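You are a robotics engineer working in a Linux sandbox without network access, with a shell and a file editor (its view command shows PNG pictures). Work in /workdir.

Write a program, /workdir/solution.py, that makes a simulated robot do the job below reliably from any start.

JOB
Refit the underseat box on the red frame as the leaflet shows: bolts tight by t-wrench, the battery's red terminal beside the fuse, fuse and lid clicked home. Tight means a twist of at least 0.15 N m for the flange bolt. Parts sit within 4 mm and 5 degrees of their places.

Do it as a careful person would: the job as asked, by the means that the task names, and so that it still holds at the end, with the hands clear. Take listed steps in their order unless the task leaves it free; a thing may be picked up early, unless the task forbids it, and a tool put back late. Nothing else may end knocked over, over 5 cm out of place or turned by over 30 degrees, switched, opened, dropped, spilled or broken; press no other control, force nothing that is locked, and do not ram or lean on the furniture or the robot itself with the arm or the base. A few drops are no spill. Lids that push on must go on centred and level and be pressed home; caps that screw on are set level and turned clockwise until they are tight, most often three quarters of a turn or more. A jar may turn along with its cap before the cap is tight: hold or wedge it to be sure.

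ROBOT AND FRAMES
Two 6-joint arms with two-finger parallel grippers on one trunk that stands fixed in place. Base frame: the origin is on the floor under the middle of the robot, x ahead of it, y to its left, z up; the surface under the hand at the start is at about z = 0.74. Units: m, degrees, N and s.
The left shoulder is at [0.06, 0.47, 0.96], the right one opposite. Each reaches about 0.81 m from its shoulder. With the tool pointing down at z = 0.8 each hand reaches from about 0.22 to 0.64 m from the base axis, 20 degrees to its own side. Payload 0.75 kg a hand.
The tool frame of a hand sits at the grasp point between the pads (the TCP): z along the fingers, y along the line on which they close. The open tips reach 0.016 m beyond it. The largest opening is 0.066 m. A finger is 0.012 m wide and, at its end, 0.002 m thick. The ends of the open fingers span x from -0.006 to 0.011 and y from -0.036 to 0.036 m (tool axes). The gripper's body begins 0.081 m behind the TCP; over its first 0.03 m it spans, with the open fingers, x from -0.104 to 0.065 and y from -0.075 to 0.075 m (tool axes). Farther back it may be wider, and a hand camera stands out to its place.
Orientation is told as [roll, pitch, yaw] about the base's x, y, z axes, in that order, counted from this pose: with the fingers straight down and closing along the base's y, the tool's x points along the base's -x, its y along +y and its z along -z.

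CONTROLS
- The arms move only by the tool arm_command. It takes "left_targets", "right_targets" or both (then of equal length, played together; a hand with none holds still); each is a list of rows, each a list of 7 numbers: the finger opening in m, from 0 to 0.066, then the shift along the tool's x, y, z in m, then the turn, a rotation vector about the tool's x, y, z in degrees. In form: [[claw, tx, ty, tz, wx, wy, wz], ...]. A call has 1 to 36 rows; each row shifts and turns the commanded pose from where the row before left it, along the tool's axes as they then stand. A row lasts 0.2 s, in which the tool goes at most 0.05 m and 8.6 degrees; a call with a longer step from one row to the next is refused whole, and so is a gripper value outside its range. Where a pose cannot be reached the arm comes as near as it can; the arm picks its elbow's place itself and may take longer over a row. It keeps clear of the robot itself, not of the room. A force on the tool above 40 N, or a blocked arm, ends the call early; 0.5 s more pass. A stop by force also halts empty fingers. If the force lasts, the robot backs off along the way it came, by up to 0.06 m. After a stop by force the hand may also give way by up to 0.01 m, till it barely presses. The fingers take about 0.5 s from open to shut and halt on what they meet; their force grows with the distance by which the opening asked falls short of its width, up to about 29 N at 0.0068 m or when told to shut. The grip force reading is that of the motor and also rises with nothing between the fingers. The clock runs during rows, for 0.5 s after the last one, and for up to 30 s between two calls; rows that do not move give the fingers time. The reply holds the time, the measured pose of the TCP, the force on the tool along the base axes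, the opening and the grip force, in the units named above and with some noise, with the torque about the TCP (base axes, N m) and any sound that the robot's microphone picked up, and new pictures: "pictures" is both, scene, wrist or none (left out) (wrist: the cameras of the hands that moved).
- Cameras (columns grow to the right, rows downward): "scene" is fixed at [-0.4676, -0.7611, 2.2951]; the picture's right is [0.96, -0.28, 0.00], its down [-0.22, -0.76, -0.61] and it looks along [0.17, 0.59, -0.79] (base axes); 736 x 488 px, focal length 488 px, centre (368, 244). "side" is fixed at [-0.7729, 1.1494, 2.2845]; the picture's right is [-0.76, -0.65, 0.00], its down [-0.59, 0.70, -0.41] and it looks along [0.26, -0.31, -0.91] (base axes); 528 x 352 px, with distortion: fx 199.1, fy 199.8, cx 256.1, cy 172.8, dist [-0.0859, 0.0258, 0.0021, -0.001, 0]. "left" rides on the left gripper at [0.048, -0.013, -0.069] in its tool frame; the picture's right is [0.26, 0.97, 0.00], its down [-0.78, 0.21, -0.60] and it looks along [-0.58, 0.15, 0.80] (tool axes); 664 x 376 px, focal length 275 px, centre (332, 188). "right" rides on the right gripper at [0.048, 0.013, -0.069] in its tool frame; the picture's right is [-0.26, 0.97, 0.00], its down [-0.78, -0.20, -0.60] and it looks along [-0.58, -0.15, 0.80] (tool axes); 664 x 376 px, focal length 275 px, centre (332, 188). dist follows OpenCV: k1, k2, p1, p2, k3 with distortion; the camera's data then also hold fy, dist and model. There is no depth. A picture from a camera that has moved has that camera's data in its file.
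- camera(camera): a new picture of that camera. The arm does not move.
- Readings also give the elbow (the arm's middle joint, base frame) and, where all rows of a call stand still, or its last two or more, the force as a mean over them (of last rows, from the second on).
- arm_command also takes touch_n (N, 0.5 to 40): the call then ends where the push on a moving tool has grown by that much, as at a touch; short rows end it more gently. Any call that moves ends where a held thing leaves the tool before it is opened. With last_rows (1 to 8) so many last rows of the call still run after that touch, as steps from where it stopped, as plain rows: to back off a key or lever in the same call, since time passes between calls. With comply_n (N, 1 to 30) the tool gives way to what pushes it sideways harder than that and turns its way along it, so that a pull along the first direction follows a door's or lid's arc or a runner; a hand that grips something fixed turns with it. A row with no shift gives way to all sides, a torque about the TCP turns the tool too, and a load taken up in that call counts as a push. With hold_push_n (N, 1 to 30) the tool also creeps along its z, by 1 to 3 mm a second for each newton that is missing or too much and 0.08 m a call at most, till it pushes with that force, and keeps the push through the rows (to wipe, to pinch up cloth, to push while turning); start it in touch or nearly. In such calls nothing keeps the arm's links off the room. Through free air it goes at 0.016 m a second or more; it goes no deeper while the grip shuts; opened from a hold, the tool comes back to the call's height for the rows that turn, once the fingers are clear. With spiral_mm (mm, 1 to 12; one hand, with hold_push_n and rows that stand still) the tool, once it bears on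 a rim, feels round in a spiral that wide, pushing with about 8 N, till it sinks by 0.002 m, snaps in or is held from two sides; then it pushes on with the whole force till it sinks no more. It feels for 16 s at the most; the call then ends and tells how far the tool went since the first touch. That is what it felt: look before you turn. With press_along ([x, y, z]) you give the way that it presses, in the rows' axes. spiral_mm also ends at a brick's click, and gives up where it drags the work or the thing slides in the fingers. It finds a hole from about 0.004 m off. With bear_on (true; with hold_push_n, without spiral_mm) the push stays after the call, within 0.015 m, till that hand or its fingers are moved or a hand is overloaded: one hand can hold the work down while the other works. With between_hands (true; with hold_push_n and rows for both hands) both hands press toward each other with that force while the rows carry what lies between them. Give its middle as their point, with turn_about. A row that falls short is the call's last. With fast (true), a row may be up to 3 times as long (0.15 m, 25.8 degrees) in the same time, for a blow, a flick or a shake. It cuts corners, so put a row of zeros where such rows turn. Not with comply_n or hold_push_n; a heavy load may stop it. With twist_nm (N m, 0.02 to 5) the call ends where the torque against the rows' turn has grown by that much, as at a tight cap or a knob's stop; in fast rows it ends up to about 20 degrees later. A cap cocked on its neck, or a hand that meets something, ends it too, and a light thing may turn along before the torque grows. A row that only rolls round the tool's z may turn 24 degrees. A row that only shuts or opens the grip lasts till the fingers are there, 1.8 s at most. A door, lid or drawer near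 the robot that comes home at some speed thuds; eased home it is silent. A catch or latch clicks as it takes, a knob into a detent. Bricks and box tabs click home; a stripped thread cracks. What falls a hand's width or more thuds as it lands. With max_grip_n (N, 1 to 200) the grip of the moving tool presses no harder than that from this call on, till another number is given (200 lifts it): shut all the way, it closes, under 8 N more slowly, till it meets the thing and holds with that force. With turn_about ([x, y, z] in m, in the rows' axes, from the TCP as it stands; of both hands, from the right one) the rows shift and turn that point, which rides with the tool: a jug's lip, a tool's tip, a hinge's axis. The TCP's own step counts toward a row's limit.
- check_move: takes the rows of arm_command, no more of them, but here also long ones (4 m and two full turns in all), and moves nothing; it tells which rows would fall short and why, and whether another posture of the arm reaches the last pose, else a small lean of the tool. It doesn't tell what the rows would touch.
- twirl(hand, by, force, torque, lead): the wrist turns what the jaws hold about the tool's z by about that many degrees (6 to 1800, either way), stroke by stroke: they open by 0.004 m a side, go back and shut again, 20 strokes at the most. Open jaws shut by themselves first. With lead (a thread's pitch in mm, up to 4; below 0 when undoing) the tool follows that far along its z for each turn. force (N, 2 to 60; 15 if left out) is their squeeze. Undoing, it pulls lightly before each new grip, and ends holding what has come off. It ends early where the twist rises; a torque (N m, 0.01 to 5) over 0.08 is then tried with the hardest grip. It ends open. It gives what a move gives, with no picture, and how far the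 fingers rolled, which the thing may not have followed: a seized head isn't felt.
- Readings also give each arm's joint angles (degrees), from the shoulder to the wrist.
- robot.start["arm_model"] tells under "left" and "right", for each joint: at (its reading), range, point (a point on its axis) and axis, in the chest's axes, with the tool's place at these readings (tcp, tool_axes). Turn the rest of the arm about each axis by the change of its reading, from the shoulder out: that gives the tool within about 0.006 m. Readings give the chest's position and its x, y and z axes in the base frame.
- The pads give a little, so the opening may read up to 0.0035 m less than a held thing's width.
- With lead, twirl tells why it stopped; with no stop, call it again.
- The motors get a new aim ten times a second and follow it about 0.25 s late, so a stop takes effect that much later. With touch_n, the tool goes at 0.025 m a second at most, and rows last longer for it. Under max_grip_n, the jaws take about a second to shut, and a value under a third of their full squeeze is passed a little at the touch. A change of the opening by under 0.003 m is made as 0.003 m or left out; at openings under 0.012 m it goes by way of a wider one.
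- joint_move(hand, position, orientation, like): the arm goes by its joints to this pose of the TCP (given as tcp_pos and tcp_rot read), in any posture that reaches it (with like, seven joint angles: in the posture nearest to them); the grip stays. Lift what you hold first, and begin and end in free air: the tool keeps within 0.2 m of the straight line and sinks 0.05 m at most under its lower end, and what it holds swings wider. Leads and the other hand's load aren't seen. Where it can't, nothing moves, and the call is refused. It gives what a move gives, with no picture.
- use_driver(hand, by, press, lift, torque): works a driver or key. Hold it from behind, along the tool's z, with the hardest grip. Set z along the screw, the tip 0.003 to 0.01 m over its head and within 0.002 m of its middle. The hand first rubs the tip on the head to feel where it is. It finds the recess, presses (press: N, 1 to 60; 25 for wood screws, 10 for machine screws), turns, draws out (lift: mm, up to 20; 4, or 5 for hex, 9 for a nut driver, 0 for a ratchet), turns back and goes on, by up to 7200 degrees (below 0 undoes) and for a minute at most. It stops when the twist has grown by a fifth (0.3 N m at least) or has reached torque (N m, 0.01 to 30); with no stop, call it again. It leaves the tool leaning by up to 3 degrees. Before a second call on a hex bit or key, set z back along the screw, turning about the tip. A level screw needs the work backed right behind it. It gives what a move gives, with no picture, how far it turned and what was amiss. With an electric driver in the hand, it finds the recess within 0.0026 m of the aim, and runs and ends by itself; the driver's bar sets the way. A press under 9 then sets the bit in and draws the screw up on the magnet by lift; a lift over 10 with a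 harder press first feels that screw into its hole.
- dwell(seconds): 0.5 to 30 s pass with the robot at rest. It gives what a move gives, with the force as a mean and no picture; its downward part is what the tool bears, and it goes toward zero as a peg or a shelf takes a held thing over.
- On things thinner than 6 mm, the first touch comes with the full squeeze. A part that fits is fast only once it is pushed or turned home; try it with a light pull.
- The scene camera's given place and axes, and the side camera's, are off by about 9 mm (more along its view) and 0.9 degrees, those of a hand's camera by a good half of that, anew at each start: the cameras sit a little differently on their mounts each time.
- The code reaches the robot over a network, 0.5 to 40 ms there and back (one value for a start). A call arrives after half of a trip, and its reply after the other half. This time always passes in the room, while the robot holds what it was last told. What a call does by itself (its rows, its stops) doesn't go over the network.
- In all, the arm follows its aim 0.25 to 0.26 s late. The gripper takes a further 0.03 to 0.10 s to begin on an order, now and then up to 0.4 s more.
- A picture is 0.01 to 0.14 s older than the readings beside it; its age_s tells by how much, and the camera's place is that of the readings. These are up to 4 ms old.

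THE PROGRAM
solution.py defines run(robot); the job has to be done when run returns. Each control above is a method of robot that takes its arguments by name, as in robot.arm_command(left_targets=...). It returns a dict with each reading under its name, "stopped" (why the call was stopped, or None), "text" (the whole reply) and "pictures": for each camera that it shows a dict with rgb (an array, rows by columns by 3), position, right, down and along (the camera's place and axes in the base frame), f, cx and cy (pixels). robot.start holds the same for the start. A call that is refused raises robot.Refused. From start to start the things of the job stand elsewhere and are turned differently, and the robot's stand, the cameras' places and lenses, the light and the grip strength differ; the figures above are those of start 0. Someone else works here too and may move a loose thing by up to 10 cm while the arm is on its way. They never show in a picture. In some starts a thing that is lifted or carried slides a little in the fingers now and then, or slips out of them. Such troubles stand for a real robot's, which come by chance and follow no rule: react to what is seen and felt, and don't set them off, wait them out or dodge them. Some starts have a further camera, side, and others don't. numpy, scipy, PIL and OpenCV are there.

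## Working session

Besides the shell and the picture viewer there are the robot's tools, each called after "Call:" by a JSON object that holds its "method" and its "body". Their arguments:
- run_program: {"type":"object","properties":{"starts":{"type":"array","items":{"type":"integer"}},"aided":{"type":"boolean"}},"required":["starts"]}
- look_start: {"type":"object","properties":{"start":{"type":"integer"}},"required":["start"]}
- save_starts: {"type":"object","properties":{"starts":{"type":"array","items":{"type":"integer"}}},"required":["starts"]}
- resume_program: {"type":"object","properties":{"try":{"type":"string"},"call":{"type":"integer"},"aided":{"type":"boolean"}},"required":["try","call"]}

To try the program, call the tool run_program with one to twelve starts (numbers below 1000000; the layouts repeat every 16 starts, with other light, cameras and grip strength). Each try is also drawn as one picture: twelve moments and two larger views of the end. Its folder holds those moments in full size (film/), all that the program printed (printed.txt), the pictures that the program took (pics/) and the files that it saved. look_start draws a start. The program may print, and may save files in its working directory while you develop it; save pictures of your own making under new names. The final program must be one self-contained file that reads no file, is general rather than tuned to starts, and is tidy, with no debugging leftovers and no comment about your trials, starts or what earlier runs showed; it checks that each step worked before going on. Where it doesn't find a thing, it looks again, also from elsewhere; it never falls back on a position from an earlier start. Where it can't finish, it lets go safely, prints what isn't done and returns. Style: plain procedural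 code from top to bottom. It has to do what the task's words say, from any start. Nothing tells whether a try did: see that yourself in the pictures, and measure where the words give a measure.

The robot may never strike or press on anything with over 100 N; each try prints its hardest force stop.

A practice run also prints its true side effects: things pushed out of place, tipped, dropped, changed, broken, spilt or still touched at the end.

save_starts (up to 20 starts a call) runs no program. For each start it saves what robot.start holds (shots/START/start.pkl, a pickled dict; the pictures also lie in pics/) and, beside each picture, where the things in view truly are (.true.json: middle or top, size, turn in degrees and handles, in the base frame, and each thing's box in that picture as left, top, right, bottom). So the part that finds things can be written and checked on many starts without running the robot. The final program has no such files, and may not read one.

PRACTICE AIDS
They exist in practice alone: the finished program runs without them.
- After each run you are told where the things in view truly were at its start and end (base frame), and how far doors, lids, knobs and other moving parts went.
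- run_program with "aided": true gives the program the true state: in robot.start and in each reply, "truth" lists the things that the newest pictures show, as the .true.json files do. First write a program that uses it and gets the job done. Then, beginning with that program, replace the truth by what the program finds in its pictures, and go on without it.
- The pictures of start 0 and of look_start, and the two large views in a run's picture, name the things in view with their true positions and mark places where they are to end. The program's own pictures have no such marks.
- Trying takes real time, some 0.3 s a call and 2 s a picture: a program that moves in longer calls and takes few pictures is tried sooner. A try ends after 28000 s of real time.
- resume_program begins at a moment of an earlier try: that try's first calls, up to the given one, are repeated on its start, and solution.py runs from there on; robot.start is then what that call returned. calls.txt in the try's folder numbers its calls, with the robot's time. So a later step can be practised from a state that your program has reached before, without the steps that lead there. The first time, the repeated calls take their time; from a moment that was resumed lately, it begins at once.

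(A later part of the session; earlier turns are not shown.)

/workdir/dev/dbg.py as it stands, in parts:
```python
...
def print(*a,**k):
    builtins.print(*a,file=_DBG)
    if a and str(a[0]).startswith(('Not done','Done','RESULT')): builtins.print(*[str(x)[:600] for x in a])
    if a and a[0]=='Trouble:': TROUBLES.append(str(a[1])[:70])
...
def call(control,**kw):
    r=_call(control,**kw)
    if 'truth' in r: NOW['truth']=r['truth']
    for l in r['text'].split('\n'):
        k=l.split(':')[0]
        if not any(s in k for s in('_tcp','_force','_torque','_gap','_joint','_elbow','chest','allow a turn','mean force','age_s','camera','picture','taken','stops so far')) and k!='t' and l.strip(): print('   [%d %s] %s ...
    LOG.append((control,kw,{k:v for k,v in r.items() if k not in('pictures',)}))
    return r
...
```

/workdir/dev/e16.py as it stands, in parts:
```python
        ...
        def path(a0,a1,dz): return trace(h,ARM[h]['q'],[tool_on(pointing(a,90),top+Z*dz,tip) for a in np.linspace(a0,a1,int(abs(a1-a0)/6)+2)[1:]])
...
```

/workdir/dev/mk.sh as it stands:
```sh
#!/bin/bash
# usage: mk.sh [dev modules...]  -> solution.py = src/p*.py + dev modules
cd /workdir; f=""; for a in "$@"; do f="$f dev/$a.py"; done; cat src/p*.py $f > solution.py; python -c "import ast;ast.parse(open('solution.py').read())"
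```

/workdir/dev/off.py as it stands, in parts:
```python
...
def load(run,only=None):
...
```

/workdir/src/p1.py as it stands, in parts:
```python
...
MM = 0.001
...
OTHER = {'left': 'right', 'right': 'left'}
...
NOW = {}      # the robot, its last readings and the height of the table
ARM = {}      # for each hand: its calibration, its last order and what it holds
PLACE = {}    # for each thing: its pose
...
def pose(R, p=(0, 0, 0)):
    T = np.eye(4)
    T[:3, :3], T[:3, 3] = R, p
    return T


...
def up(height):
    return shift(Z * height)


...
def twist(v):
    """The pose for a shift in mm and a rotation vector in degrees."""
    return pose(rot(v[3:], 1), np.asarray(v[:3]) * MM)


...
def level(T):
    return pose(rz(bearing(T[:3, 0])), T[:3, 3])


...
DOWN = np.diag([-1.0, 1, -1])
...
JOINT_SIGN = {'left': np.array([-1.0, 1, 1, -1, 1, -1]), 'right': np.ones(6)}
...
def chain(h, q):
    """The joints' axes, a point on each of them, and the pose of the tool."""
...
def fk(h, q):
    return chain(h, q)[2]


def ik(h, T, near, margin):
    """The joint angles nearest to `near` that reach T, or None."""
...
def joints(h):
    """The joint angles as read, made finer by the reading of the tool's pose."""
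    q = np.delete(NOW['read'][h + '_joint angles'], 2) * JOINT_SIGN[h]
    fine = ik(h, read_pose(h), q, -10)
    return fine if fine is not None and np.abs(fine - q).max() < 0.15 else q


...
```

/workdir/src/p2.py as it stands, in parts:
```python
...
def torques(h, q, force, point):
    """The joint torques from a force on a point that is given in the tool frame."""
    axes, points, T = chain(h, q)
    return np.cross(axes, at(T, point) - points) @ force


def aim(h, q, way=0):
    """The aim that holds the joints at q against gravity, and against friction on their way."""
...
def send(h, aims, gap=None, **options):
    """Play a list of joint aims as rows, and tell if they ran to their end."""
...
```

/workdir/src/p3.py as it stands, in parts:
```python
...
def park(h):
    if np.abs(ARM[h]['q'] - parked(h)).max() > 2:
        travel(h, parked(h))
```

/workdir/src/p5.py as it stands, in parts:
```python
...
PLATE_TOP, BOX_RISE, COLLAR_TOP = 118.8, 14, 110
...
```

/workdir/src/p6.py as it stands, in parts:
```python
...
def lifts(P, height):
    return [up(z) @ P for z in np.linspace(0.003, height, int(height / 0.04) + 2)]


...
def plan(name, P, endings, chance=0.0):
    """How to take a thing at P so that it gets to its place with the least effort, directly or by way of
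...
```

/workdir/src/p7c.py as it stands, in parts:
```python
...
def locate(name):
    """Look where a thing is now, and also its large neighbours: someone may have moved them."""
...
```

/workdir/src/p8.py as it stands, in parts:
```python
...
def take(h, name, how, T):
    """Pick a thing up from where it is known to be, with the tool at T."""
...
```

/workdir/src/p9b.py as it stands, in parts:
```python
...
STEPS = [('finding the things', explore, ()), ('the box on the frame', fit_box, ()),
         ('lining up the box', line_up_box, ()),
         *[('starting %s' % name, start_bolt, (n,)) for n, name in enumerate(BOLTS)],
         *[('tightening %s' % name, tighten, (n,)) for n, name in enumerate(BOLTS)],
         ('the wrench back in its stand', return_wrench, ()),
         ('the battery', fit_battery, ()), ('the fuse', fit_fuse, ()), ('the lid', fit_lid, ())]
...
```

```bash
cd /workdir; for s in 4 5 7 8; do echo "#### $s"; sed -n '/step 1 /,$p' runs/052_start$s/debug.txt | grep -v "no free way\|^ \['\|settle" | cut -c1-200 | head -24; done
```

```text
#### 4
== step 1 the box on the frame call 111 t 254.3 cpu 81 pics 50 07:30:39
   ring [-0.6  0.6  0.2] 0.34
   ring [-0.3  0.1 -0.1] 0.3
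   see box [ 698.4 -451.6  739.3] tilt 0.4 az -78.9 yaw -177.3 0.5 | none
   pre box right [ 678.2 -353.1  837.7] tilt 159.7 az -14.0 yaw 178.6 [-0.1  0.7  0. ] 0.43 | none
   hold box [ -4.5 -10.5 -10.9] tilt 6.5 az 82.3 yaw 2.2 0.56 0.004 tilt 6 | none
   [141 arm_command] stopped in row 3 (right hand): the force on the tool passed its limit at 40 N (the readings are from after the stop); the commanded pose is now the measured one
Trouble: the right arm was stopped in row 3 (right hand): the force on the tool passed its limit at 40 N (the readings are from after the stop); the commanded pose is now the measured one
   put down box [ 552.  -374.3  740. ] tilt 0.0 az 0.0 yaw 0.0
   put down box [ 552.  -374.3  740. ] tilt 0.0 az 0.0 yaw 0.0
   put down box [ 552.  -374.3  740. ] tilt 0.0 az 0.0 yaw 0.0
   put down box [ 552.  -374.3  740. ] tilt 0.0 az 0.0 yaw 0.0
== step -1 end call 146 t 318.9 cpu 95 pics 60 07:31:34
   put down box [ 552.  -374.3  740. ] tilt 0.0 az 0.0 yaw 0.0
   put down box [ 552.  -374.3  740. ] tilt 0.0 az 0.0 yaw 0.0
   put down box [ 552.  -374.3  740. ] tilt 0.0 az 0.0 yaw 0.0
   put down box [ 552.  -374.3  740. ] tilt 0.0 az 0.0 yaw 0.0
   put down box [ 552.  -374.3  740. ] tilt 0.0 az 0.0 yaw 0.0
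Not done: the box on the frame, lining up the box, starting bolt 1, starting bolt 2, starting bolt 3, starting bolt 4, tightening bolt 1, tightening bolt 2, tightening bolt 3, tightening bolt 4, the w
#### 5
== step 1 the box on the frame call 104 t 230.4 cpu 75 pics 48 07:30:23
   ring [ 0.6  0.6 -0.8] 0.34
   ring [-0.5 -0.4 -0.3] 0.28
   see box [ 512.9 -381.8  738.6] tilt 0.1 az -46.0 yaw -93.8 0.54 | none
   pre box right [ 411.8 -393.   836. ] tilt 149.6 az 73.1 yaw -96.9 [1.4 0.4 0.1] 0.42 | none
   hold box [ 0.8 -7.3 -8. ] tilt 6.3 az 132.5 yaw 3.8 0.34 0.0032 tilt 7 | none
   [135 arm_command] stopped in row 16 (right hand): the arm was blocked; the commanded pose is now the measured one
Trouble: the right arm was stopped in row 16 (right hand): the arm was blocked; the commanded pose is now the measured one
   put down box [ 403.6 -334.   740. ] tilt 0.0 az 0.0 yaw 0.0
   put down box [ 403.6 -334.   740. ] tilt 0.0 az 0.0 yaw 0.0
   put down box [ 403.6 -334.   740. ] tilt 0.0 az 0.0 yaw 0.0
   put down box [ 403.6 -334.   740. ] tilt 0.0 az 0.0 yaw 0.0
== step -1 end call 140 t 307.1 cpu 96 pics 58 07:31:35
   put down box [ 403.6 -334.   740. ] tilt 0.0 az 0.0 yaw 0.0
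   put down box [ 403.6 -334.   740. ] tilt 0.0 az 0.0 yaw 0.0
   put down box [ 403.6 -334.   740. ] tilt 0.0 az 0.0 yaw 0.0
   put down box [ 403.6 -334.   740. ] tilt 0.0 az 0.0 yaw 0.0
   put down box [ 403.6 -334.   740. ] tilt 0.0 az 0.0 yaw 0.0
Not done: the box on the frame, lining up the box, starting bolt 1, starting bolt 2, starting bolt 3, starting bolt 4, tightening bolt 1, tightening bolt 2, tightening bolt 3, tightening bolt 4, the w
#### 7
== step 1 the box on the frame call 143 t 344.0 cpu 113 pics 66 07:32:10
   ring [ 1.4  1.4 -0. ] 0.3
   ring [-0.1 -0.2 -0.5] 0.35
   see box [ 605.4 -416.3  739. ] tilt 0.3 az -52.8 yaw -7.1 0.57 | none
   pre box right [ 609.9 -518.2  836. ] tilt 175.3 az 79.9 yaw 167.2 [ 0.3 -0.6  0. ] 0.56 | none
   hold box [ -1.9 -12.1 -14. ] tilt 8.3 az 85.5 yaw 0.1 0.59 0.0038 tilt 8 | none
   [169 arm_command] stopped in row 4 (right hand): the force on the tool passed its limit at 40 N (the readings are from after the stop); the commanded pose is now the measured one
Trouble: the right arm was stopped in row 4 (right hand): the force on the tool passed its limit at 40 N (the readings are from after the stop); the commanded pose is now the measured one
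   put down box [ 603.3 -418.   740. ] tilt 0.0 az 0.0 yaw 0.0
   see box [ 604.  -419.7  738.7] tilt 0.1 az -62.4 yaw -0.2 0.56 | TRUE off [ 1.1 -0.9 10.5] yaw -6 tilt 7
   pre box right [ 620.6 -520.2  836. ] tilt 175.4 az 85.0 yaw 174.2 [-0.5  0.8 -0. ] 0.57 | TRUE off [ 0.5 -0.  10.5] yaw -6 tilt 7
   hold box [ -1.4 -11.  -14. ] tilt 7.9 az 88.3 yaw -0.2 0.59 0.0038 tilt 8 | TRUE off [-1.2  1.7 29.2] yaw -6 tilt 7
   [192 arm_command] stopped in row 4 (right hand): the force on the tool passed its limit at 40 N (the readings are from after the stop); the commanded pose is now the measured one
Trouble: the right arm was stopped in row 4 (right hand): the force on the tool passed its limit at 40 N (the readings are from after the stop); the commanded pose is now the measured one
   put down box [ 603.3 -403.   740. ] tilt 0.0 az 0.0 yaw 0.0
   see box [ 604.5 -403.8  738.7] tilt 0.1 az -69.9 yaw 0.8 0.52 | TRUE off [ 1.5 17.  14.5] yaw 1 tilt 7
   pre box right [ 620.6 -503.8  836.2] tilt 169.0 az 19.7 yaw 174.4 [ 0.4  0.3 -0. ] 0.55 | TRUE off [ 2.  17.3 14.5] yaw 1 tilt 7
   hold box [-1.1 -6.7 -8.5] tilt 4.9 az 83.2 yaw -0.5 0.52 0.0038 tilt 5 | none
   [212 arm_command] stopped in row 5 (right hand): the force on the tool passed its limit at 40 N (the readings are from after the stop); the commanded pose is now the measured one
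Trouble: the right arm was stopped in row 5 (right hand): the force on the tool passed its limit at 40 N (the readings are from after the stop); the commanded pose is now the measured one
   put down box [ 574.  -403.1  740. ] tilt 0.0 az 0.0 yaw 0.0
== step -1 end call 220 t 494.3 cpu 136 pics 84 07:33:28
Not done: the box on the frame, lining up the box, starting bolt 1, starting bolt 2, starting bolt 3, starting bolt 4, tightening bolt 1, tightening bolt 2, tightening bolt 3, tightening bolt 4, the w
RESULT t 496.3 cpu 136 calls 222 pics 84 troubles ['the right arm was stopped in row 4 (right hand): the force on the tool', 'the right arm was stopped in row 4 (right hand): the force on the tool', '
#### 8
== step 1 the box on the frame call 109 t 236.6 cpu 80 pics 50 07:30:20
   ring [ 0.5  0.7 -0.1] 0.3
   ring [-0.9  0.2 -0.7] 0.32
   see box [ 501.3 -384.5  738.7] tilt 0.3 az -22.2 yaw -77.3 0.53 | none
   pre box right [ 406.9 -417.7  836.5] tilt 175.7 az 8.8 yaw -82.9 [-0.9  0.  -0. ] 0.47 | none
   hold box [  2.6  -7.6 -10.5] tilt 5.2 az 106.2 yaw 2.2 0.48 0.0032 tilt 6 | none
   hold box [ 3.1 -5.3 -7.8] tilt 4.4 az 124.3 yaw 1.1 0.5 0.004 tilt 5 | none
   [141 arm_command] stopped in row 5 (right hand): the force on the tool passed its limit at 40 N (the readings are from after the stop); the commanded pose is now the measured one
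Trouble: the right arm was stopped in row 5 (right hand): the force on the tool passed its limit at 40 N (the readings are from after the stop); the commanded pose is now the measured one
   put down box [ 489.1 -316.1  740. ] tilt 0.0 az 0.0 yaw 0.0
   put down box [ 489.1 -316.1  740. ] tilt 0.0 az 0.0 yaw 0.0
   put down box [ 533.4 -316.1  740. ] tilt 0.0 az 0.0 yaw 0.0
   put down box [ 533.4 -316.1  740. ] tilt 0.0 az 0.0 yaw 0.0
== step -1 end call 146 t 318.0 cpu 105 pics 61 07:31:37
   put down box [ 533.4 -316.1  740. ] tilt 0.0 az 0.0 yaw 0.0
   put down box [ 533.4 -316.1  740. ] tilt 0.0 az 0.0 yaw 0.0
   put down box [ 533.4 -316.1  740. ] tilt 0.0 az 0.0 yaw 0.0
   put down box [ 533.4 -316.1  740. ] tilt 0.0 az 0.0 yaw 0.0
   put down box [ 533.4 -316.1  740. ] tilt 0.0 az 0.0 yaw 0.0
Not done: the box on the frame, lining up the box, starting bolt 1, starting bolt 2, starting bolt 3, starting bolt 4, tightening bolt 1, tightening bolt 2, tightening bolt 3, tightening bolt 4, the w
```

```bash
cd /workdir; cat > dev/last.py <<'EOF'
"last.py RUN [n] : the large views of the end of some runs"
import sys,cv2,numpy as np
ims=[cv2.imread('/workdir/runs/%s/film.png'%r)[600:,:] for r in sys.argv[1:]]
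cv2.imwrite('/workdir/tmp/a.png',np.vstack(ims))
EOF
python dev/last.py 052_start4 052_start5 052_start8
```

```text
(no output)
```

View /workdir/tmp/a.png

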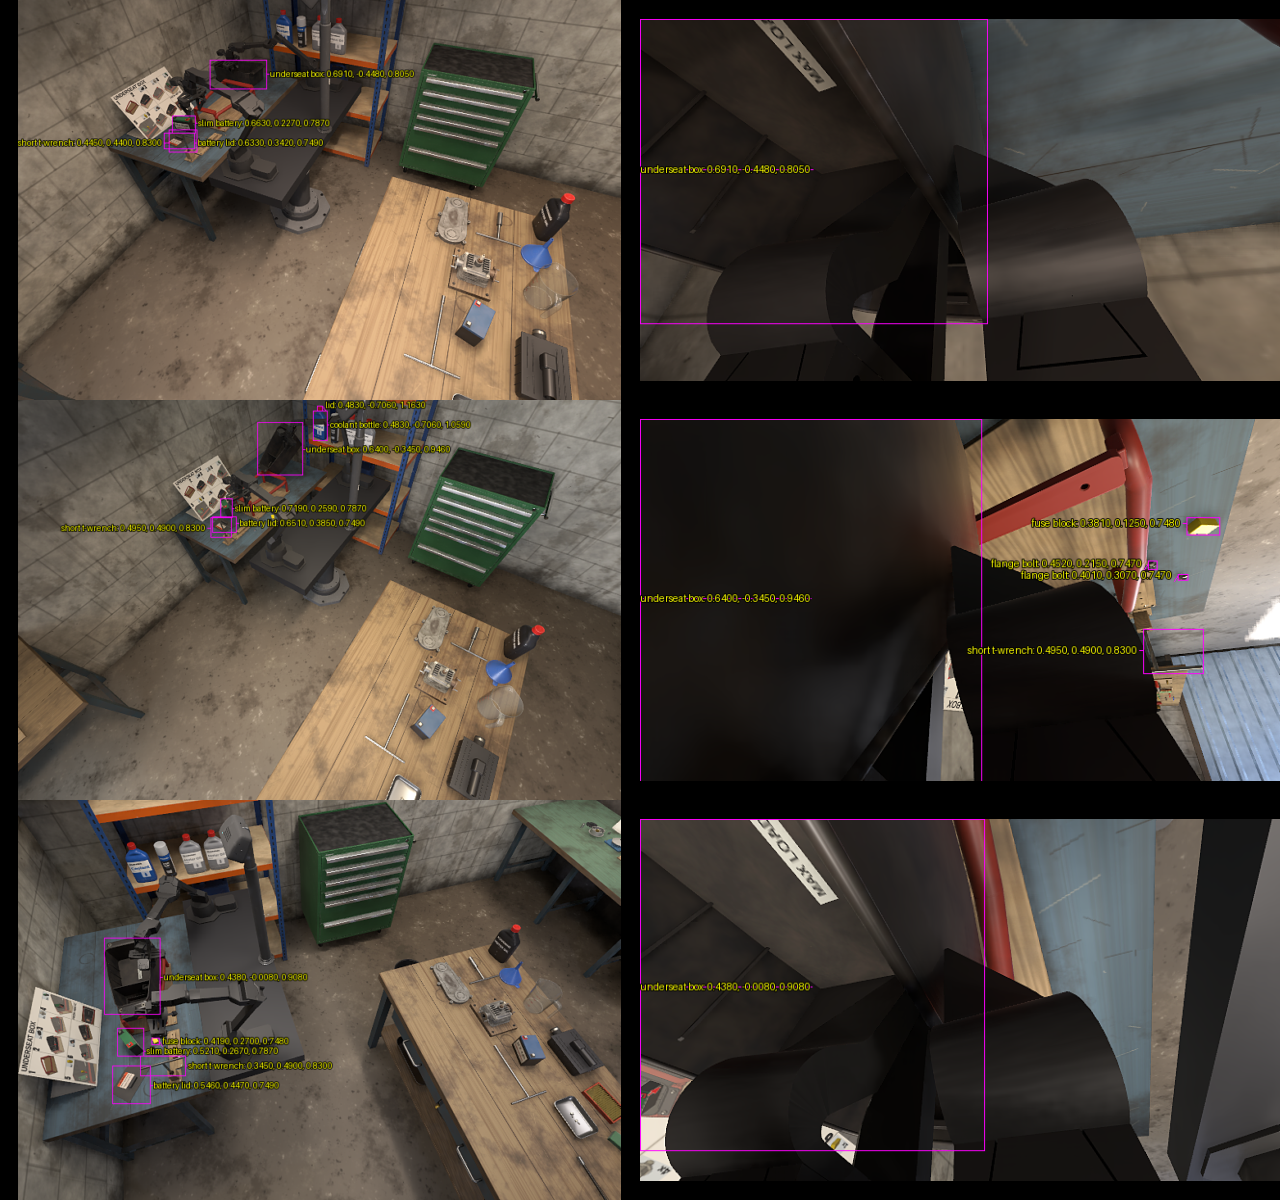

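```bash
cd /workdir; cat > dev/stops.py <<'EOF'
"stops.py RUN [max]: the calls that were stopped, with their rows as joints"
import sys;sys.path.insert(0,'/workdir/dev')
from off import *
np.set_printoptions(precision=1)
for run in sys.argv[1].split(','):
    V,L=load(run,lambda v:False);k=0
    for i,(n,kw,r) in enumerate(L):
        if r.get('stopped') and 'torque' not in r['stopped']:
            k+=1
            if k>int(sys.argv[2]): break
            h='left' if 'left_targets' in kw else 'right';p=next(x[2] for x in L[i-1::-1] if 'left_tcp_pos' in x[2])
            print(run,i+1,r['stopped'][:60],'rows',len(kw[h+'_targets']))
            for x in(p,r): print('   ',x['t'],x[h+'_tcp_pos'],x[h+'_tcp_rot'],'F',x[h+'_wrist_force'],'M',x[h+'_ft_torque'],np.delete(x[h+'_joint angles'],2)*JOINT_SIGN[h])
            NOW['read']=p;q=joints(h);T=fk(h,aim(h,q))
            for row in kw[h+'_targets'][:int(r['stopped'].split('row ')[1].split()[0])+1][:24]:
                T=T@twist(np.r_[np.array(row[1:4])*1000,row[4:]]);q2=ik(h,T,q,-20)
                if q2 is not None: q=q2
                print('       ',T[:3,3]*1000,q)
EOF
OMP_NUM_THREADS=1 python dev/stops.py 052_start4,052_start5,052_start7,052_start8,052_start3 2;  OMP_NUM_THREADS=1 python dev/stops.py 052_start1,052_start2 2
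```

```text
052_start4 141 stopped in row 3 (right hand): the force on the tool passed  rows 22
    309.7 [0.6773, -0.3554, 0.8612] [-2.6, -19.5, -5.3] F [25.9, 5.8, -10.6] M [0.41, 0.19, -0.05] [13.2 51.3 48.6 -9.7 62.7 22.1]
    311.0 [0.6694, -0.3523, 0.8591] [-3.2, -17.6, -5.3] F [-8.5, -1.9, -2.1] M [0.21, -0.03, -0.04] [13.7 51.3 48.7 -9.6 64.8 22.4]
        [ 686.7 -352.8  914.3] [13.4 47.9 45.9 -9.8 64.2 20.9]
        [ 674.3 -350.3  935.7] [13.9 44.9 47.1 -9.8 67.1 20.9]
        [ 664.1 -347.4  963.3] [14.4 42.  47.2 -9.8 70.  21. ]
        [ 652.6 -344.9  990.3] [15.  39.  47.4 -9.8 73.  21. ]
052_start5 135 stopped in row 16 (right hand): the arm was blocked; the com rows 23
    292.8 [0.4202, -0.3963, 0.8785] [-6.8, -31.8, 82.5] F [5.9, -0.8, -8.5] M [-0.06, 0.54, 0.15] [  -4.7    8.2  124.    44.3   47.7 -116. ]
    296.6 [0.5474, -0.3058, 1.0046] [-8.2, -29.9, 72.6] F [15.1, 1.5, -5.2] M [0.24, 0.2, -0.27] [ 10.3  16.6  83.8  25.3  59.7 -69.2]
        [ 429.9 -395.3  906.6] [  -4.6    5.1  122.    43.5   49.4 -115.4]
        [ 429.  -398.9  916.5] [  -5.3    3.8  121.4   42.5   51.  -114.2]
        [ 431.2 -396.3  951.3] [  -5.3    0.6  118.    40.3   56.3 -109.9]
        [ 429.2 -395.1  985.8] [  -5.2   -2.5  114.5   38.    61.6 -105.4]
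        [ 423.3 -395.2 1019.7] [  -5.2   -5.6  111.1   35.8   66.9 -101. ]
        [ 423.3 -395.2 1019.7] [  -5.2   -5.6  111.1   35.8   66.9 -101. ]
        [ 442.2 -377.8 1014.7] [ -1.7  -1.7 107.3  34.8  65.5 -97.5]
        [ 457.8 -359.1 1017.2] [  1.5   1.  103.5  33.8  64.6 -93.9]
        [ 472.2 -338.3 1019.3] [  4.8   3.6  99.7  32.8  63.7 -90.4]
        [ 485.2 -315.6 1021. ] [  8.    6.3  96.   31.9  62.7 -86.9]
        [ 496.6 -291.  1022.4] [ 11.3   8.9  92.2  30.9  61.8 -83.4]
        [ 506.1 -264.7 1023.5] [ 14.5  11.6  88.5  29.9  60.9 -79.9]
        [ 513.7 -236.8 1024.3] [ 17.8  14.3  84.7  28.9  59.9 -76.3]
        [ 519.1 -207.6 1024.8] [ 21.   16.9  81.   28.   59.  -72.8]
        [ 522.1 -177.2 1025. ] [ 24.3  19.6  77.2  27.   58.  -69.4]
        [ 522.7 -145.9 1024.9] [ 27.5  22.2  73.5  26.   57.1 -65.9]
        [ 520.6 -113.8 1024.5] [ 30.8  24.8  69.7  25.1  56.1 -62.4]
052_start7 169 stopped in row 4 (right hand): the force on the tool passed  rows 29
    392.0 [0.6103, -0.5171, 0.8759] [7.4, 2.1, -13.4] F [-6.8, 0.6, -10.3] M [-0.44, -0.34, -0.04] [-7.6 47.1 51.9  7.6 82.5  4.8]
    393.5 [0.6096, -0.5029, 0.886] [3.2, 2.6, -15.8] F [2.4, -0.5, -2.8] M [-0.58, 0.26, 0.04] [-4.8 46.8 50.2  3.7 85.  10.7]
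        [ 616.1 -517.4  912.5] [-7.5 44.4 49.8  7.4 84.2  5. ]
        [ 616.5 -503.8  942.9] [-5.2 41.2 49.8  4.8 84.8  9.5]
        [ 615.  -490.3  973.6] [-2.9 38.  49.8  2.3 85.4 14. ]
        [ 608.6 -477.   998.5] [-0.6 34.8 50.7 -0.3 86.  18.6]
        [ 603.6 -464.3 1029. ] [ 1.7 31.5 50.7 -2.9 86.6 23.1]
052_start7 192 stopped in row 4 (right hand): the force on the tool passed  rows 31
    434.7 [0.6204, -0.5173, 0.8722] [7.3, 1.6, -6.5] F [20.4, -3.0, -6.8] M [-0.45, 0.18, 0.07] [-7.4 50.7 45.8  7.3 85.4 -1.6]
    436.2 [0.6162, -0.5032, 0.8833] [9.2, 4.5, -12.2] F [3.3, -0.9, -2.7] M [-0.36, 0.19, 0.05] [-6.8 50.7 43.9  9.6 89.1  5.3]
        [ 626.1 -517.9  909.8] [-7.5 48.1 43.5  7.6 87.1 -1.3]
        [ 625.  -498.9  937.8] [-6.4 45.5 43.2 10.  88.7  4.7]
        [ 621.9 -482.2  965.7] [-5.6 43.  42.8 12.4 90.3 10.6]
        [ 616.9 -465.6  993.6] [-4.8 40.5 42.5 14.8 92.  16.5]
        [ 610.2 -449.2 1021.2] [-4.  38.  42.1 17.1 93.6 22.5]
052_start8 141 stopped in row 5 (right hand): the force on the tool passed  rows 17
    300.8 [0.3362, 0.0098, 1.0001] [-11.8, -4.6, 84.2] F [7.6, 16.0, -0.5] M [-0.26, 0.83, -0.03] [ 63.5  36.1  48.6  -9.5  86.9 -20.5]
    302.4 [0.3327, 0.0054, 0.9608] [-10.8, -2.8, 84.1] F [-7.1, -13.9, -9.3] M [0.15, 0.32, 0.07] [ 63.5  36.2  55.8  -9.2  81.7 -19.6]
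        [ 339.9    8.  1023.2] [ 63.4  32.7  50.6 -10.5  84.3 -20. ]
        [ 338.     9.6 1015.7] [ 63.7  32.4  52.7 -10.6  82.3 -19.6]
        [ 338.    10.2 1008.2] [ 63.8  32.1  54.6 -10.8  80.4 -19.2]
        [ 337.9   10.7 1000.7] [ 63.8  31.9  56.5 -11.   78.6 -18.8]
        [337.9  11.2 993.1] [ 63.9  31.8  58.2 -11.2  76.8 -18.3]
        [337.8  11.7 985.6] [ 64.   31.7  59.8 -11.4  75.  -17.9]
052_start3 1373 stopped in row 5 (left hand): the force on the tool passed i rows 18
    2573.5 [0.6227, 0.3183, 0.8576] [1.6, 10.7, -174.5] F [8.7, -2.7, -6.2] M [0.05, 0.02, 0.01] [-15.9  45.4  58.9   2.6  65.1 157.9]
    2575.2 [0.6102, 0.3174, 0.8664] [0.0, 7.2, -175.0] F [4.0, -2.0, -1.4] M [0.02, 0.28, 0.03] [-16.4  45.1  57.3   2.8  70.8 157.8]
        [626.6 315.8 894.3] [-16.1  42.6  57.4   2.7  67.1 157.8]
        [625.  314.7 915.5] [-16.3  40.9  56.5   2.8  69.1 157.8]
        [617.9 313.  944.6] [-16.5  38.5  55.2   2.3  72.8 158.1]
        [609.6 312.9 973.3] [-16.7  36.1  53.9   2.3  76.5 158.1]
        [ 599.8  313.4 1001.7] [-17.   33.7  52.6   2.2  80.2 158.2]
        [ 599.8  313.4 1001.7] [-17.   33.7  52.6   2.2  80.2 158.2]
052_start3 1375 stopped in row 3 (left hand): the force on the tool passed i rows 36
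    2575.9 [0.6101, 0.3175, 0.8663] [0.0, 7.1, -175.0] F [-4.4, 0.8, -6.4] M [0.03, -0.02, -0.04] [-16.4  45.1  57.4   2.8  70.8 157.8]
    2577.7 [0.5904, 0.3222, 0.8552] [-1.2, 3.4, -174.9] F [-11.7, 3.6, -3.6] M [-0.03, 0.32, 0.04] [-16.4  44.1  61.3   2.5  71.8 157.8]
        [598.8 319.8 918.3] [-16.4  37.7  61.    2.4  72.  157.8]
        [582.8 323.9 946.2] [-16.4  32.5  64.8   2.2  73.  157.8]
        [564.8 328.6 972.2] [-16.4  27.3  68.6   2.1  73.9 157.8]
        [545.2 333.7 996.2] [-16.4  22.1  72.4   1.9  74.9 157.8]
052_start1 1394 stopped in row 2 (left hand): the force on the tool passed i rows 34
    2587.9 [0.6192, 0.1617, 0.8325] [-0.5, -20.5, -15.8] F [29.4, -16.8, -15.0] M [0.1, 0.21, 0.0] [-30.2  54.   49.1   5.3  56.9 -16.4]
    2589.3 [0.6151, 0.162, 0.8314] [-0.2, -19.6, -16.2] F [-1.3, 0.2, -2.0] M [0.12, 0.14, -0.01] [-30.4  54.   49.2   5.3  57.9 -16.2]
        [618.2 158.9 899.6] [-30.6  47.6  49.3   5.3  59.7 -16.2]
        [609.  160.6 929.4] [-30.8  44.2  50.    5.   62.5 -16.1]
        [598.8 163.7 958.5] [-31.1  40.7  50.7   5.   65.4 -16. ]
052_start1 1396 stopped in row 4 (left hand): the force on the tool passed i rows 27
    2590.1 [0.616, 0.1622, 0.8315] [-0.4, -19.7, -16.0] F [2.1, -1.6, -6.2] M [-0.19, -0.08, 0.0] [-30.4  54.   49.3   5.2  57.6 -16.3]
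    2591.5 [0.604, 0.1651, 0.8286] [0.7, -16.3, -16.7] F [-1.5, 0.9, -2.5] M [-0.02, 0.21, 0.04] [-30.7  53.9  49.2   5.2  61.3 -15.9]
        [624.9 155.8 883.9] [-30.5  50.3  47.2   5.2  58.9 -16.1]
        [613.8 158.7 907.8] [-30.7  47.   48.6   4.9  61.9 -15.9]
        [604.9 161.  937.8] [-31.   43.7  49.    4.9  64.9 -15.8]
        [594.7 164.2 967.2] [-31.2  40.4  49.4   4.8  67.8 -15.7]
        [583.1 168.2 995.8] [-31.5  37.1  49.8   4.7  70.8 -15.6]
052_start2 1328 stopped in row 3 (left hand): the force on the tool passed i rows 36
    2573.0 [0.6408, 0.1605, 0.8617] [16.5, 12.1, -134.9] F [-10.8, 7.5, -7.6] M [-0.19, -0.12, -0.04] [-30.2  61.8  28.2   7.4  70.9 105.3]
    2574.3 [0.6365, 0.1675, 0.8466] [14.3, 11.3, -135.5] F [-20.9, 12.7, -4.8] M [-0.17, -0.14, -0.04] [-29.7  62.1  30.1   7.   71.1 105.9]
        [647.2 165.  907.6] [-29.5  56.7  30.4   7.2  69.8 105.8]
        [647.  172.4 914.3] [-28.9  54.9  32.7   7.   69.3 106.4]
        [635.9 173.4 942.1] [-29.4  51.4  34.    7.4  72.  106.2]
        [625.3 175.5 969.7] [-29.8  47.9  35.2   7.5  74.3 106.1]
052_start2 1330 stopped in row 3 (left hand): the force on the tool passed i rows 31
    2575.1 [0.636, 0.1653, 0.8471] [14.4, 11.5, -135.5] F [14.3, -8.2, -4.8] M [0.03, 0.24, 0.0] [-30.   62.3  29.6   7.3  71.2 105.7]
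    2576.3 [0.6298, 0.1733, 0.8285] [11.8, 10.6, -136.3] F [-20.4, 11.8, -4.6] M [-0.09, -0.23, -0.04] [-29.5  62.4  32.5   6.9  70.8 106.4]
        [643.1 169.3 892.4] [-29.3  57.2  31.8   7.1  70.1 106.3]
        [632.3 168.7 920.5] [-29.9  53.8  33.    7.1  72.8 106.1]
        [623.3 171.6 948.7] [-30.2  50.4  34.1   7.5  75.1 106. ]
        [612.4 174.  976. ] [-30.5  47.   35.3   7.6  77.5 105.9]
```

```bash
cd /workdir; cat > tmp/a.py <<'EOF'
import sys;sys.path.insert(0,'/workdir/dev')
from off import *
np.set_printoptions(precision=1)
def own_(h,q):
    axes, points, T = chain(h, q)
    shoulder, elbow, wrist = points[1:4]
    links = ((0.8, 0.3 * shoulder + 0.7 * elbow, 2), (0.35, 0.65 * elbow + 0.35 * wrist, 3),
             (0.45, 0.15 * elbow + 0.85 * wrist, 4), (0.85, wrist + 0.07 * T[:3, 2], 6))
    own = np.zeros(6)
    for mass, centre, n in links:
        own[:n] -= 9.81 * mass * np.cross(axes[:n], centre - points[:n])[:, 2]
    return own
for run,a,b in(('052_start1',1384,1400),('052_start4',135,143),('052_start5',130,137),('052_start7',164,172),('052_start8',134,143),('052_start3',1368,1385),('052_start2',1320,1332)):
    V,L=load(run,lambda v:False);print(run)
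    h='left' if a>1000 else 'right';C=None
    for i,(n,kw,r) in enumerate(L):
        if 'left_tcp_pos' not in r: continue
        NOW['read']=r
        if n=='joint_move' and kw['hand']==h: C=pose(Rotation.from_euler('xyz',kw['orientation'],degrees=True).as_matrix()@DOWN,kw['position'])
        for row in kw.get(h+'_targets',[]): C=C@twist(np.r_[np.array(row[1:4])*1000,row[4:]])
        if a<=i<b:
            q=joints(h);ax=chain(h,q)[0];ext=torques(h,q,np.array(r[h+'_wrist_force']),np.zeros(3))+ax@r[h+'_ft_torque']
            c=ik(h,C,q,-30);o=own_(h,q)
            print('  ',i+1,n[:5],'STOP' if r['stopped'] else '    ','q',q[:3],'q-cmd',None if c is None else (q-c)[:5],'own',o[1:3],'ext',ext[:5],'F %.0f'%np.linalg.norm(r[h+'_wrist_force']),r[h+'_finger_gap'])
EOF
OMP_NUM_THREADS=1 python tmp/a.py
```

```text
052_start1
   1385 arm_c      q [-30.2  51.3  49.2] q-cmd [ 0.   2.  -0.2  0.   0.6] own [10.   4.1] ext [-0.5  0.5  0.3 -0.1  0.1] F 1 0.0655
   1387 arm_c      q [-30.2  53.5  51.3] q-cmd [ 0.1  2.  -0.3 -0.1  0.6] own [10.1  4.1] ext [ 0.2  2.   3.  -0.   1.9] F 11 0.0595
   1388 arm_c      q [-30.2  53.5  51.6] q-cmd [ 0.2  2.  -0.1 -0.2  0.5] own [10.1  4.1] ext [0.3 1.9 1.6 0.  0.6] F 4 0.0595
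   1389 arm_c      q [-30.2  54.   51.8] q-cmd [ 0.1  1.9 -0.1 -0.2  0.1] own [10.1  4.1] ext [ 0.  -1.2 -2.8  0.1 -2. ] F 12 0.0595
   1390 arm_c      q [-30.2  54.   52.3] q-cmd [ 0.1  2.1  0.1 -0.2  0.3] own [10.1  4.1] ext [0.1 2.  2.  0.  0.8] F 6 0.0595
   1391 arm_c      q [-30.2  54.   52.2] q-cmd [ 0.1  2.  -0.  -0.1  0.7] own [10.1  4.1] ext [ 0.3  0.4  0.3 -0.1  0.2] F 1 0.0388
   1392 arm_c      q [-30.2  54.   49.1] q-cmd [ 0.1  5.4 -0.1 -0.3  0.8] own [10.1  4.1] ext [-0.4  5.5 -3.  -0.1 -5.1] F 37 0.0388
   1394 arm_c STOP q [-30.4  54.   49.2] q-cmd [ 20.1   8.6  -6.6  32.5 -24.4] own [10.1  4.1] ext [-0.3  1.6  1.2 -0.1  0.5] F 2 0.0388
   1395 joint      q [-30.4  54.   49.2] q-cmd [ 0.   1.9  1.  -0.2 -0. ] own [10.1  4.1] ext [-0.2  3.4  1.4 -0.3 -0.3] F 7 0.0388
   1396 arm_c STOP q [-30.7  53.9  49.2] q-cmd [ 23.5  24.1 -36.4  28.3  16.9] own [10.1  4. ] ext [ 0.1  2.   1.5 -0.2  0.6] F 3 0.0388
   1397 joint      q [-30.7  54.   49.2] q-cmd [ 0.1  1.9  0.9 -0.2  0. ] own [10.1  4. ] ext [-0.7  2.3 -0.3 -0.3 -1.3] F 11 0.0388
   1398 arm_c STOP q [-31.1  53.8  49.2] q-cmd [ 23.1  24.  -36.5  28.1  20.9] own [10.  4.] ext [ 0.   3.3  3.7 -0.3  2.2] F 10 0.0388
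   1399 joint      q [-31.1  53.9  48.9] q-cmd [ 0.   2.   0.7 -0.1  0.2] own [10.  4.] ext [ 0.3  1.3 -1.1  0.  -1.6] F 11 0.0388
   1400 arm_c STOP q [-30.8  53.8  48.8] q-cmd [ 23.4  24.  -36.9  26.4  25.6] own [10.  4.] ext [ 0.6  5.1  6.7 -0.2  4.3] F 21 0.0388
052_start4
   136 arm_c      q [13.4 51.6 52.3] q-cmd [ 0.   0.9  0.8 -0.2  0.1] own [10.   4.1] ext [-0.1  1.7  2.6  0.   1.6] F 9 0.03
   137 arm_c      q [13.4 51.7 52.3] q-cmd [ 0.   1.1  0.7 -0.1  0. ] own [10.   4.1] ext [-0.1 -0.9 -2.4 -0.1 -1.7] F 10 0.03
   138 arm_c      q [13.4 51.6 52.6] q-cmd [ 0.   1.   1.  -0.1 -0.1] own [10.   4.1] ext [-0.3  1.   2.5  0.2  1.6] F 11 0.0028
   139 arm_c      q [13.2 51.3 48.6] q-cmd [-0.1  3.5  1.   0.3  0.1] own [10.   4.1] ext [ 0.6  4.1 -2.5  0.6 -4.3] F 29 0.004
   141 arm_c STOP q [13.7 51.3 48.7] q-cmd [-31.6  28.5 -20.4 -14.3   3.5] own [10.   4.1] ext [-0.2  2.1  2.8  0.3  1.7] F 9 0.004
   142 joint      q [13.7 51.3 48.7] q-cmd [-0.   1.9  1.   0.6  0.1] own [10.   4.1] ext [-0.   3.9  2.7  0.5  0.6] F 7 0.004
   143 arm_c      q [13.7 51.3 48.6] q-cmd [-0.   1.9  0.9  0.6  0.1] own [10.   4.1] ext [0.5 4.  2.6 0.6 0.5] F 7 0.004
052_start5
   131 arm_c      q [ -4.6  13.4 126.2] q-cmd [ 0.1  0.6  0.3 -0.1 -0.3] own [5.4 2.7] ext [ 0.1 -0.1 -0.4  0.1 -0.1] F 1 0.0301
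   132 arm_c      q [ -4.6  13.5 126.2] q-cmd [ 0.1  0.7  0.4  0.  -0.2] own [5.4 2.7] ext [-0.1 -0.1 -1.4  0.1 -0.3] F 5 0.0029
   133 arm_c      q [ -4.8   8.2 123.9] q-cmd [-0.   1.7  0.6 -0.8 -0.1] own [5.2 3. ] ext [-0.6  3.   0.5 -0.4 -0.9] F 10 0.0032
   135 arm_c STOP q [10.3 16.6 83.8] q-cmd [-30.2 -14.7  24.6   3.    6.1] own [7.2 4.1] ext [-2.   3.5 -1.4 -0.1 -2.5] F 16 0.0034
   136 joint      q [ 9.8 16.6 84. ] q-cmd [-0.6  1.6  1.3 -0.3  0.5] own [7.2 4.1] ext [-0.4  4.4  3.8 -0.5  1.2] F 8 0.0034
   137 arm_c      q [ 9.8 16.6 84. ] q-cmd [-0.6  1.5  1.3 -0.3  0.5] own [7.2 4.1] ext [-0.8  4.1  3.4 -0.5  1.1] F 7 0.0034
052_start7
   165 arm_c      q [-7.6 49.2 55.2] q-cmd [ 0.   1.2  0.3 -0.1  0.1] own [9.6 3.9] ext [ 0.3 -0.3 -0.8  0.1 -0.7] F 3 0.0301
   166 arm_c      q [-7.6 49.1 55.2] q-cmd [ 0.   1.2  0.3 -0.1  0.1] own [9.6 3.9] ext [ 0.2 -0.5 -1.  -0.1 -0.7] F 3 0.0028
   167 arm_c      q [-7.6 47.  52. ] q-cmd [-0.   1.9  1.  -0.6 -0.1] own [9.6 3.9] ext [-0.   5.9  4.3 -0.7  0.9] F 12 0.0038
   169 arm_c STOP q [-4.7 46.8 50.2] q-cmd [-58.   19.3  -9.3  12.2   0.2] own [9.6 3.9] ext [-0.2  1.6  0.5 -0.7 -0.3] F 4 0.0038
   170 joint      q [-4.9 46.8 50.2] q-cmd [-0.2  1.8  0.9 -0.4  0. ] own [9.6 3.9] ext [ 0.   4.4  3.5 -0.7  0.9] F 10 0.0038
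   171 arm_c      q [-4.9 46.8 50.3] q-cmd [-0.1  1.8  1.  -0.4 -0.1] own [9.6 3.9] ext [-0.2  4.7  3.7 -0.8  0.9] F 11 0.0038
   172 arm_c      q [-10.7  51.2  44.2] q-cmd [-0.1  1.9  1.  -0.8 -0.4] own [9.8 3.9] ext [-0.8  1.9 -1.3 -0.8 -2.6] F 14 0.0038
052_start8
   135 arm_c      q [ 10.    9.2 125.2] q-cmd [ 0.2  0.5  0.3 -0.3 -0.2] own [5.2 2.9] ext [-0.1  0.1  0.3  0.1 -0.1] F 1 0.0299
   136 arm_c      q [ 10.1   9.2 125.2] q-cmd [ 0.2  0.5  0.2 -0.3 -0.1] own [5.3 2.9] ext [ 0.2 -0.3  0.  -0.1  0.1] F 1 0.0029
   137 arm_c      q [  9.9   4.6 122.6] q-cmd [ 0.1  1.6  0.8 -0.   0.1] own [5.1 3.3] ext [ 0.5  3.7  2.6 -0.2  0.2] F 11 0.0032
   139 arm_c      q [63.5 36.1 48.6] q-cmd [ 0.1  2.9 -0.8  0.6  0.9] own [8.9 4.1] ext [ 0.7  1.6 -2.2  0.8 -2.9] F 18 0.004
   141 arm_c STOP q [63.5 36.2 55.8] q-cmd [ -0.9   3.  -16.2   4.5  21.3] own [8.9 4.1] ext [-0.3  5.1  6.2  0.7  3.3] F 18 0.004
   142 joint      q [63.4 36.1 56.2] q-cmd [-0.   1.7  1.5  0.6 -0. ] own [8.9 4. ] ext [-0.6  6.1  6.   0.8  2.6] F 16 0.004
   143 arm_c      q [63.5 36.1 56.1] q-cmd [ 0.   1.7  1.4  0.5 -0. ] own [8.9 4. ] ext [-0.5  5.4  5.2  0.7  2.2] F 14 0.004
052_start3
   1369 arm_c      q [-15.9  47.7  61.9] q-cmd [ 0.2  1.8 -0.2  0.   0. ] own [9.5 3.9] ext [ 0.1  1.3  2.  -0.1  1. ] F 7 0.0597
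   1370 arm_c      q [-15.9  47.7  61.9] q-cmd [ 0.2  1.8 -0.2  0.1  0.1] own [9.5 3.9] ext [ 0.1 -0.   1.  -0.   0.6] F 5 0.0386
   1371 arm_c      q [-15.9  45.4  58.9] q-cmd [ 0.2  3.  -0.3 -0.1  0.2] own [9.5 4. ] ext [-0.2  2.7 -0.4 -0.  -1.5] F 11 0.0386
   1373 arm_c STOP q [-16.4  45.2  57.3] q-cmd [ 21.7  17.6 -10.5  -3.7  -2.5] own [9.5 4. ] ext [-0.5  0.7 -0.4 -0.2 -0.6] F 5 0.0386
   1374 joint      q [-16.4  45.1  57.4] q-cmd [ 0.   1.7  1.  -0.   0. ] own [9.5 4. ] ext [-0.3  4.1  3.2 -0.1  1. ] F 8 0.0386
   1375 arm_c STOP q [-16.4  44.1  61.3] q-cmd [ 49.3  -7.3  19.9   0.3 -26.2] own [9.3 3.9] ext [ 0.2  3.6  4.8 -0.2  2.8] F 13 0.0386
   1376 joint      q [-16.4  44.1  61.2] q-cmd [-0.   1.7  0.8 -0.1 -0. ] own [9.3 3.9] ext [-0.3  2.4 -0.2 -0.1 -1.1] F 9 0.0386
   1377 arm_c      q [-65.5  52.5  44.5] q-cmd [ 0.1  1.6  0.7 -0.1 -0. ] own [9.8 3.8] ext [-0.2  2.8  1.  -0.2 -0.8] F 6 0.0386
   1378 arm_c      q [-65.6  54.6  48.4] q-cmd [-0.   1.3  1.3 -0.  -0.4] own [9.8 3.8] ext [0.5 3.6 2.6 0.  0.7] F 8 0.0386
   1379 arm_c      q [-65.6  54.7  48.4] q-cmd [ 0.   1.3  0.5 -0.1 -0.4] own [9.8 3.8] ext [-0.3  0.3 -0.  -0.1 -0.4] F 1 0.0597
   1380 arm_c      q [-65.6  52.6  44.7] q-cmd [ 0.   1.6  0.2 -0.   0. ] own [9.8 3.8] ext [-0.3 -1.6 -4.   0.  -3.3] F 18 0.0597
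   1381 arm_c      q [-65.6  52.5  44.6] q-cmd [0.  1.5 0.  0.  0.4] own [9.8 3.8] ext [0.7 2.3 3.4 0.2 2.2] F 14 0.0659
   1382 arm_c      q [ -4.4 -34.9 115. ] q-cmd [ 0.7  0.3  0.6 -0.5 -0.1] own [1.4 4.1] ext [-0.2  0.3  0.2 -0.1 -0. ] F 1 0.0659
   1383 arm_c      q [ -4.4 -34.9 115. ] q-cmd [ 0.7  0.3  0.6 -0.5 -0. ] own [1.4 4.1] ext [-0.1  0.3 -0.2 -0.1 -0.3] F 2 0.0659
   1384 arm_c      q [-24.5  20.2  84.4] q-cmd [-0.2  0.9  0.6  0.  -0.2] own [7.4 3.9] ext [-0.6  0.3  0.3 -0.1 -0. ] F 2 0.0659
052_start2
   1322 arm_c      q [-30.2  63.   32. ] q-cmd [-0.1  1.5  0.2 -0.3  0.4] own [10.5  4.2] ext [0.7 3.2 3.6 0.1 2.5] F 14 0.0601
   1323 arm_c      q [-30.2  63.2  32.6] q-cmd [-0.1  1.3  0.  -0.2  0.7] own [10.5  4.2] ext [ 0.4 -2.4 -2.9  0.2 -2.1] F 12 0.0601
   1324 arm_c      q [-30.2  63.2  34.1] q-cmd [-0.1  1.1  1.9 -0.2 -0.8] own [10.5  4.1] ext [-0.2 -0.1 -2.5 -0.  -2.9] F 17 0.0601
   1325 arm_c      q [-30.3  62.6  34.4] q-cmd [-0.2  1.1  1.2 -0.2 -0.1] own [10.5  4.1] ext [-0.5  2.1  2.7 -0.2  1.9] F 11 0.0601
   1326 arm_c      q [-30.2  62.5  34.1] q-cmd [-0.1  1.   0.9 -0.   0.2] own [10.5  4.2] ext [-0.6 -3.  -3.9  0.3 -2.7] F 17 0.0412
   1327 arm_c      q [-30.2  61.8  28.2] q-cmd [-0.1  1.7  1.7 -0.2 -0.2] own [10.5  4.2] ext [ 1.   6.1  5.  -0.1  2.8] F 15 0.04
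   1328 arm_c STOP q [-29.7  62.1  30. ] q-cmd [ 24.1  27.4 -11.7  18.6 -25.8] own [10.5  4.2] ext [ 1.   5.7  6.4 -0.1  4.7] F 25 0.04
   1329 joint      q [-30.   62.3  29.6] q-cmd [-0.3  2.1  0.6  0.2  0.3] own [10.5  4.2] ext [-0.4  1.5 -1.3 -0.2 -2.7] F 17 0.04
   1330 arm_c STOP q [-29.5  62.4  32.5] q-cmd [ 28.   10.5  -8.6  15.5 -21. ] own [10.5  4.1] ext [ 0.6  5.8  6.5 -0.1  4.5] F 24 0.04
   1331 joint      q [-29.5  62.6  31.6] q-cmd [-0.   2.2  0.1 -0.1  0.7] own [10.5  4.1] ext [ 0.   2.4  0.4 -0.  -0.9] F 8 0.04
   1332 arm_c STOP q [-29.7  62.6  30.4] q-cmd [ 27.6   9.7 -11.1  15.4 -16.3] own [10.5  4.1] ext [-0.1  1.1 -0.2 -0.1 -1. ] F 6 0.04
```

```bash
cd /workdir; cat > dev/e31.py <<'EOF'
def ex():
    name='box'
    seat = level(PLACE['frame']) @ up(BOX_RISE * MM)
    locate(name)
    h, how, T, places, left = plan(name, PLACE[name], [lifts(up(0.02) @ seat, 0.125)], 0)
    park(OTHER[h]);take(h, name, how, T)
    def rep(tag):
        r=NOW['read'];q=joints(h);ext=torques(h,q,np.array(r[h+'_wrist_force']),np.zeros(3))+chain(h,q)[0]@r[h+'_ft_torque']
        print(tag,'t',r['t'],'q',q[:3].round(2),'q-aim',(q-ARM[h]['aim'])[:3].round(2),'ext',ext[:3].round(1),'F',r[h+'_wrist_force'],r['stopped'])
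    rep('taken')
    for rnd in range(2):
        a=ARM[h]['aim'].copy()
        for k in range(1,25):
            if not send(h,[a-[0,0.5*k,0.15*k*(1-rnd),0,0,0]],pictures='none'): break
            rep('up %.1f'%(0.5*k))
        for k in range(3): call('dwell',seconds=3);rep('dwell')
        a=ARM[h]['aim'].copy()
        for k in range(1,11):
            if not send(h,[a+[0,1.0*k,0.3*k*(1-rnd),0,0,0]],pictures='none'): break
            rep('down %.1f'%(1.0*k))
            if joints(h)[1]>47.5: break
    raise KeyboardInterrupt
STEPS[1]=('ex',ex,())
EOF
dev/mk.sh dbg stop e31
```

```text
(no output)
```

Call:
{"method": "resume_program", "body": {"try": "052_start7", "call": 143, "aided": true}}

```text
start 7: the program ran to its end; ended at 459 s after 98 calls; force stops 1, the hardest at 40 N; side effects: none; picture: runs/053_start7/film.png
truly, at the start (base frame, m): underseat box middle [0.606, -0.415, 0.795], turned -7.0 degrees; slim battery middle [0.605, 0.231, 0.787], turned -91.0 degrees; flange bolt middle [0.369, 0.386, 0.755], turned 167.0 degrees; flange bolt middle [0.322, 0.339, 0.747], turned 51.0 degrees; flange bolt middle [0.431, 0.241, 0.747], turned 139.0 degrees; flange bolt middle [0.523, 0.297, 0.747], turned 129.0 degrees; fuse block middle [0.424, 0.314, 0.753], turned 0.0 degrees; battery lid middle [0.617, 0.357, 0.749], turned -1.0 degrees; short t-wrench middle [0.395, 0.44, 0.83], turned 0.0 degrees
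truly, at the end (base frame, m): underseat box middle [0.56, -0.388, 0.795], turned 1.0 degrees; slim battery middle [0.605, 0.231, 0.787], turned -91.0 degrees; flange bolt middle [0.369, 0.386, 0.755], turned 167.0 degrees; flange bolt middle [0.322, 0.339, 0.747], turned 51.0 degrees; flange bolt middle [0.431, 0.241, 0.747], turned 139.0 degrees; flange bolt middle [0.523, 0.297, 0.747], turned 129.0 degrees; fuse block middle [0.424, 0.314, 0.753], turned 0.0 degrees; battery lid middle [0.617, 0.357, 0.749], turned -1.0 degrees; short t-wrench middle [0.395, 0.44, 0.83], turned 0.0 degrees; lid middle [0.243, -0.761, 1.121], turned 177.0 degrees; spray can middle [0.243, -0.761, 1.037], turned 177.0 degrees; coolant bottle middle [0.382, -0.757, 1.059], turned 176.0 degrees; lid middle [0.382, -0.757, 1.163], turned 176.0 degrees; motor oil bottle middle [0.094, -0.755, 1.059], turned -180.0 degrees; lid middle [0.094, -0.755, 1.163], turned -180.0 degrees; motor oil bottle middle [-0.044, -0.755, 1.059], turned 177.0 degrees
Not done: ex
RESULT t 459.1 cpu 8 calls 98 pics 4 troubles ['the right arm was stopped in row 5 (right hand): the force on the tool']
```

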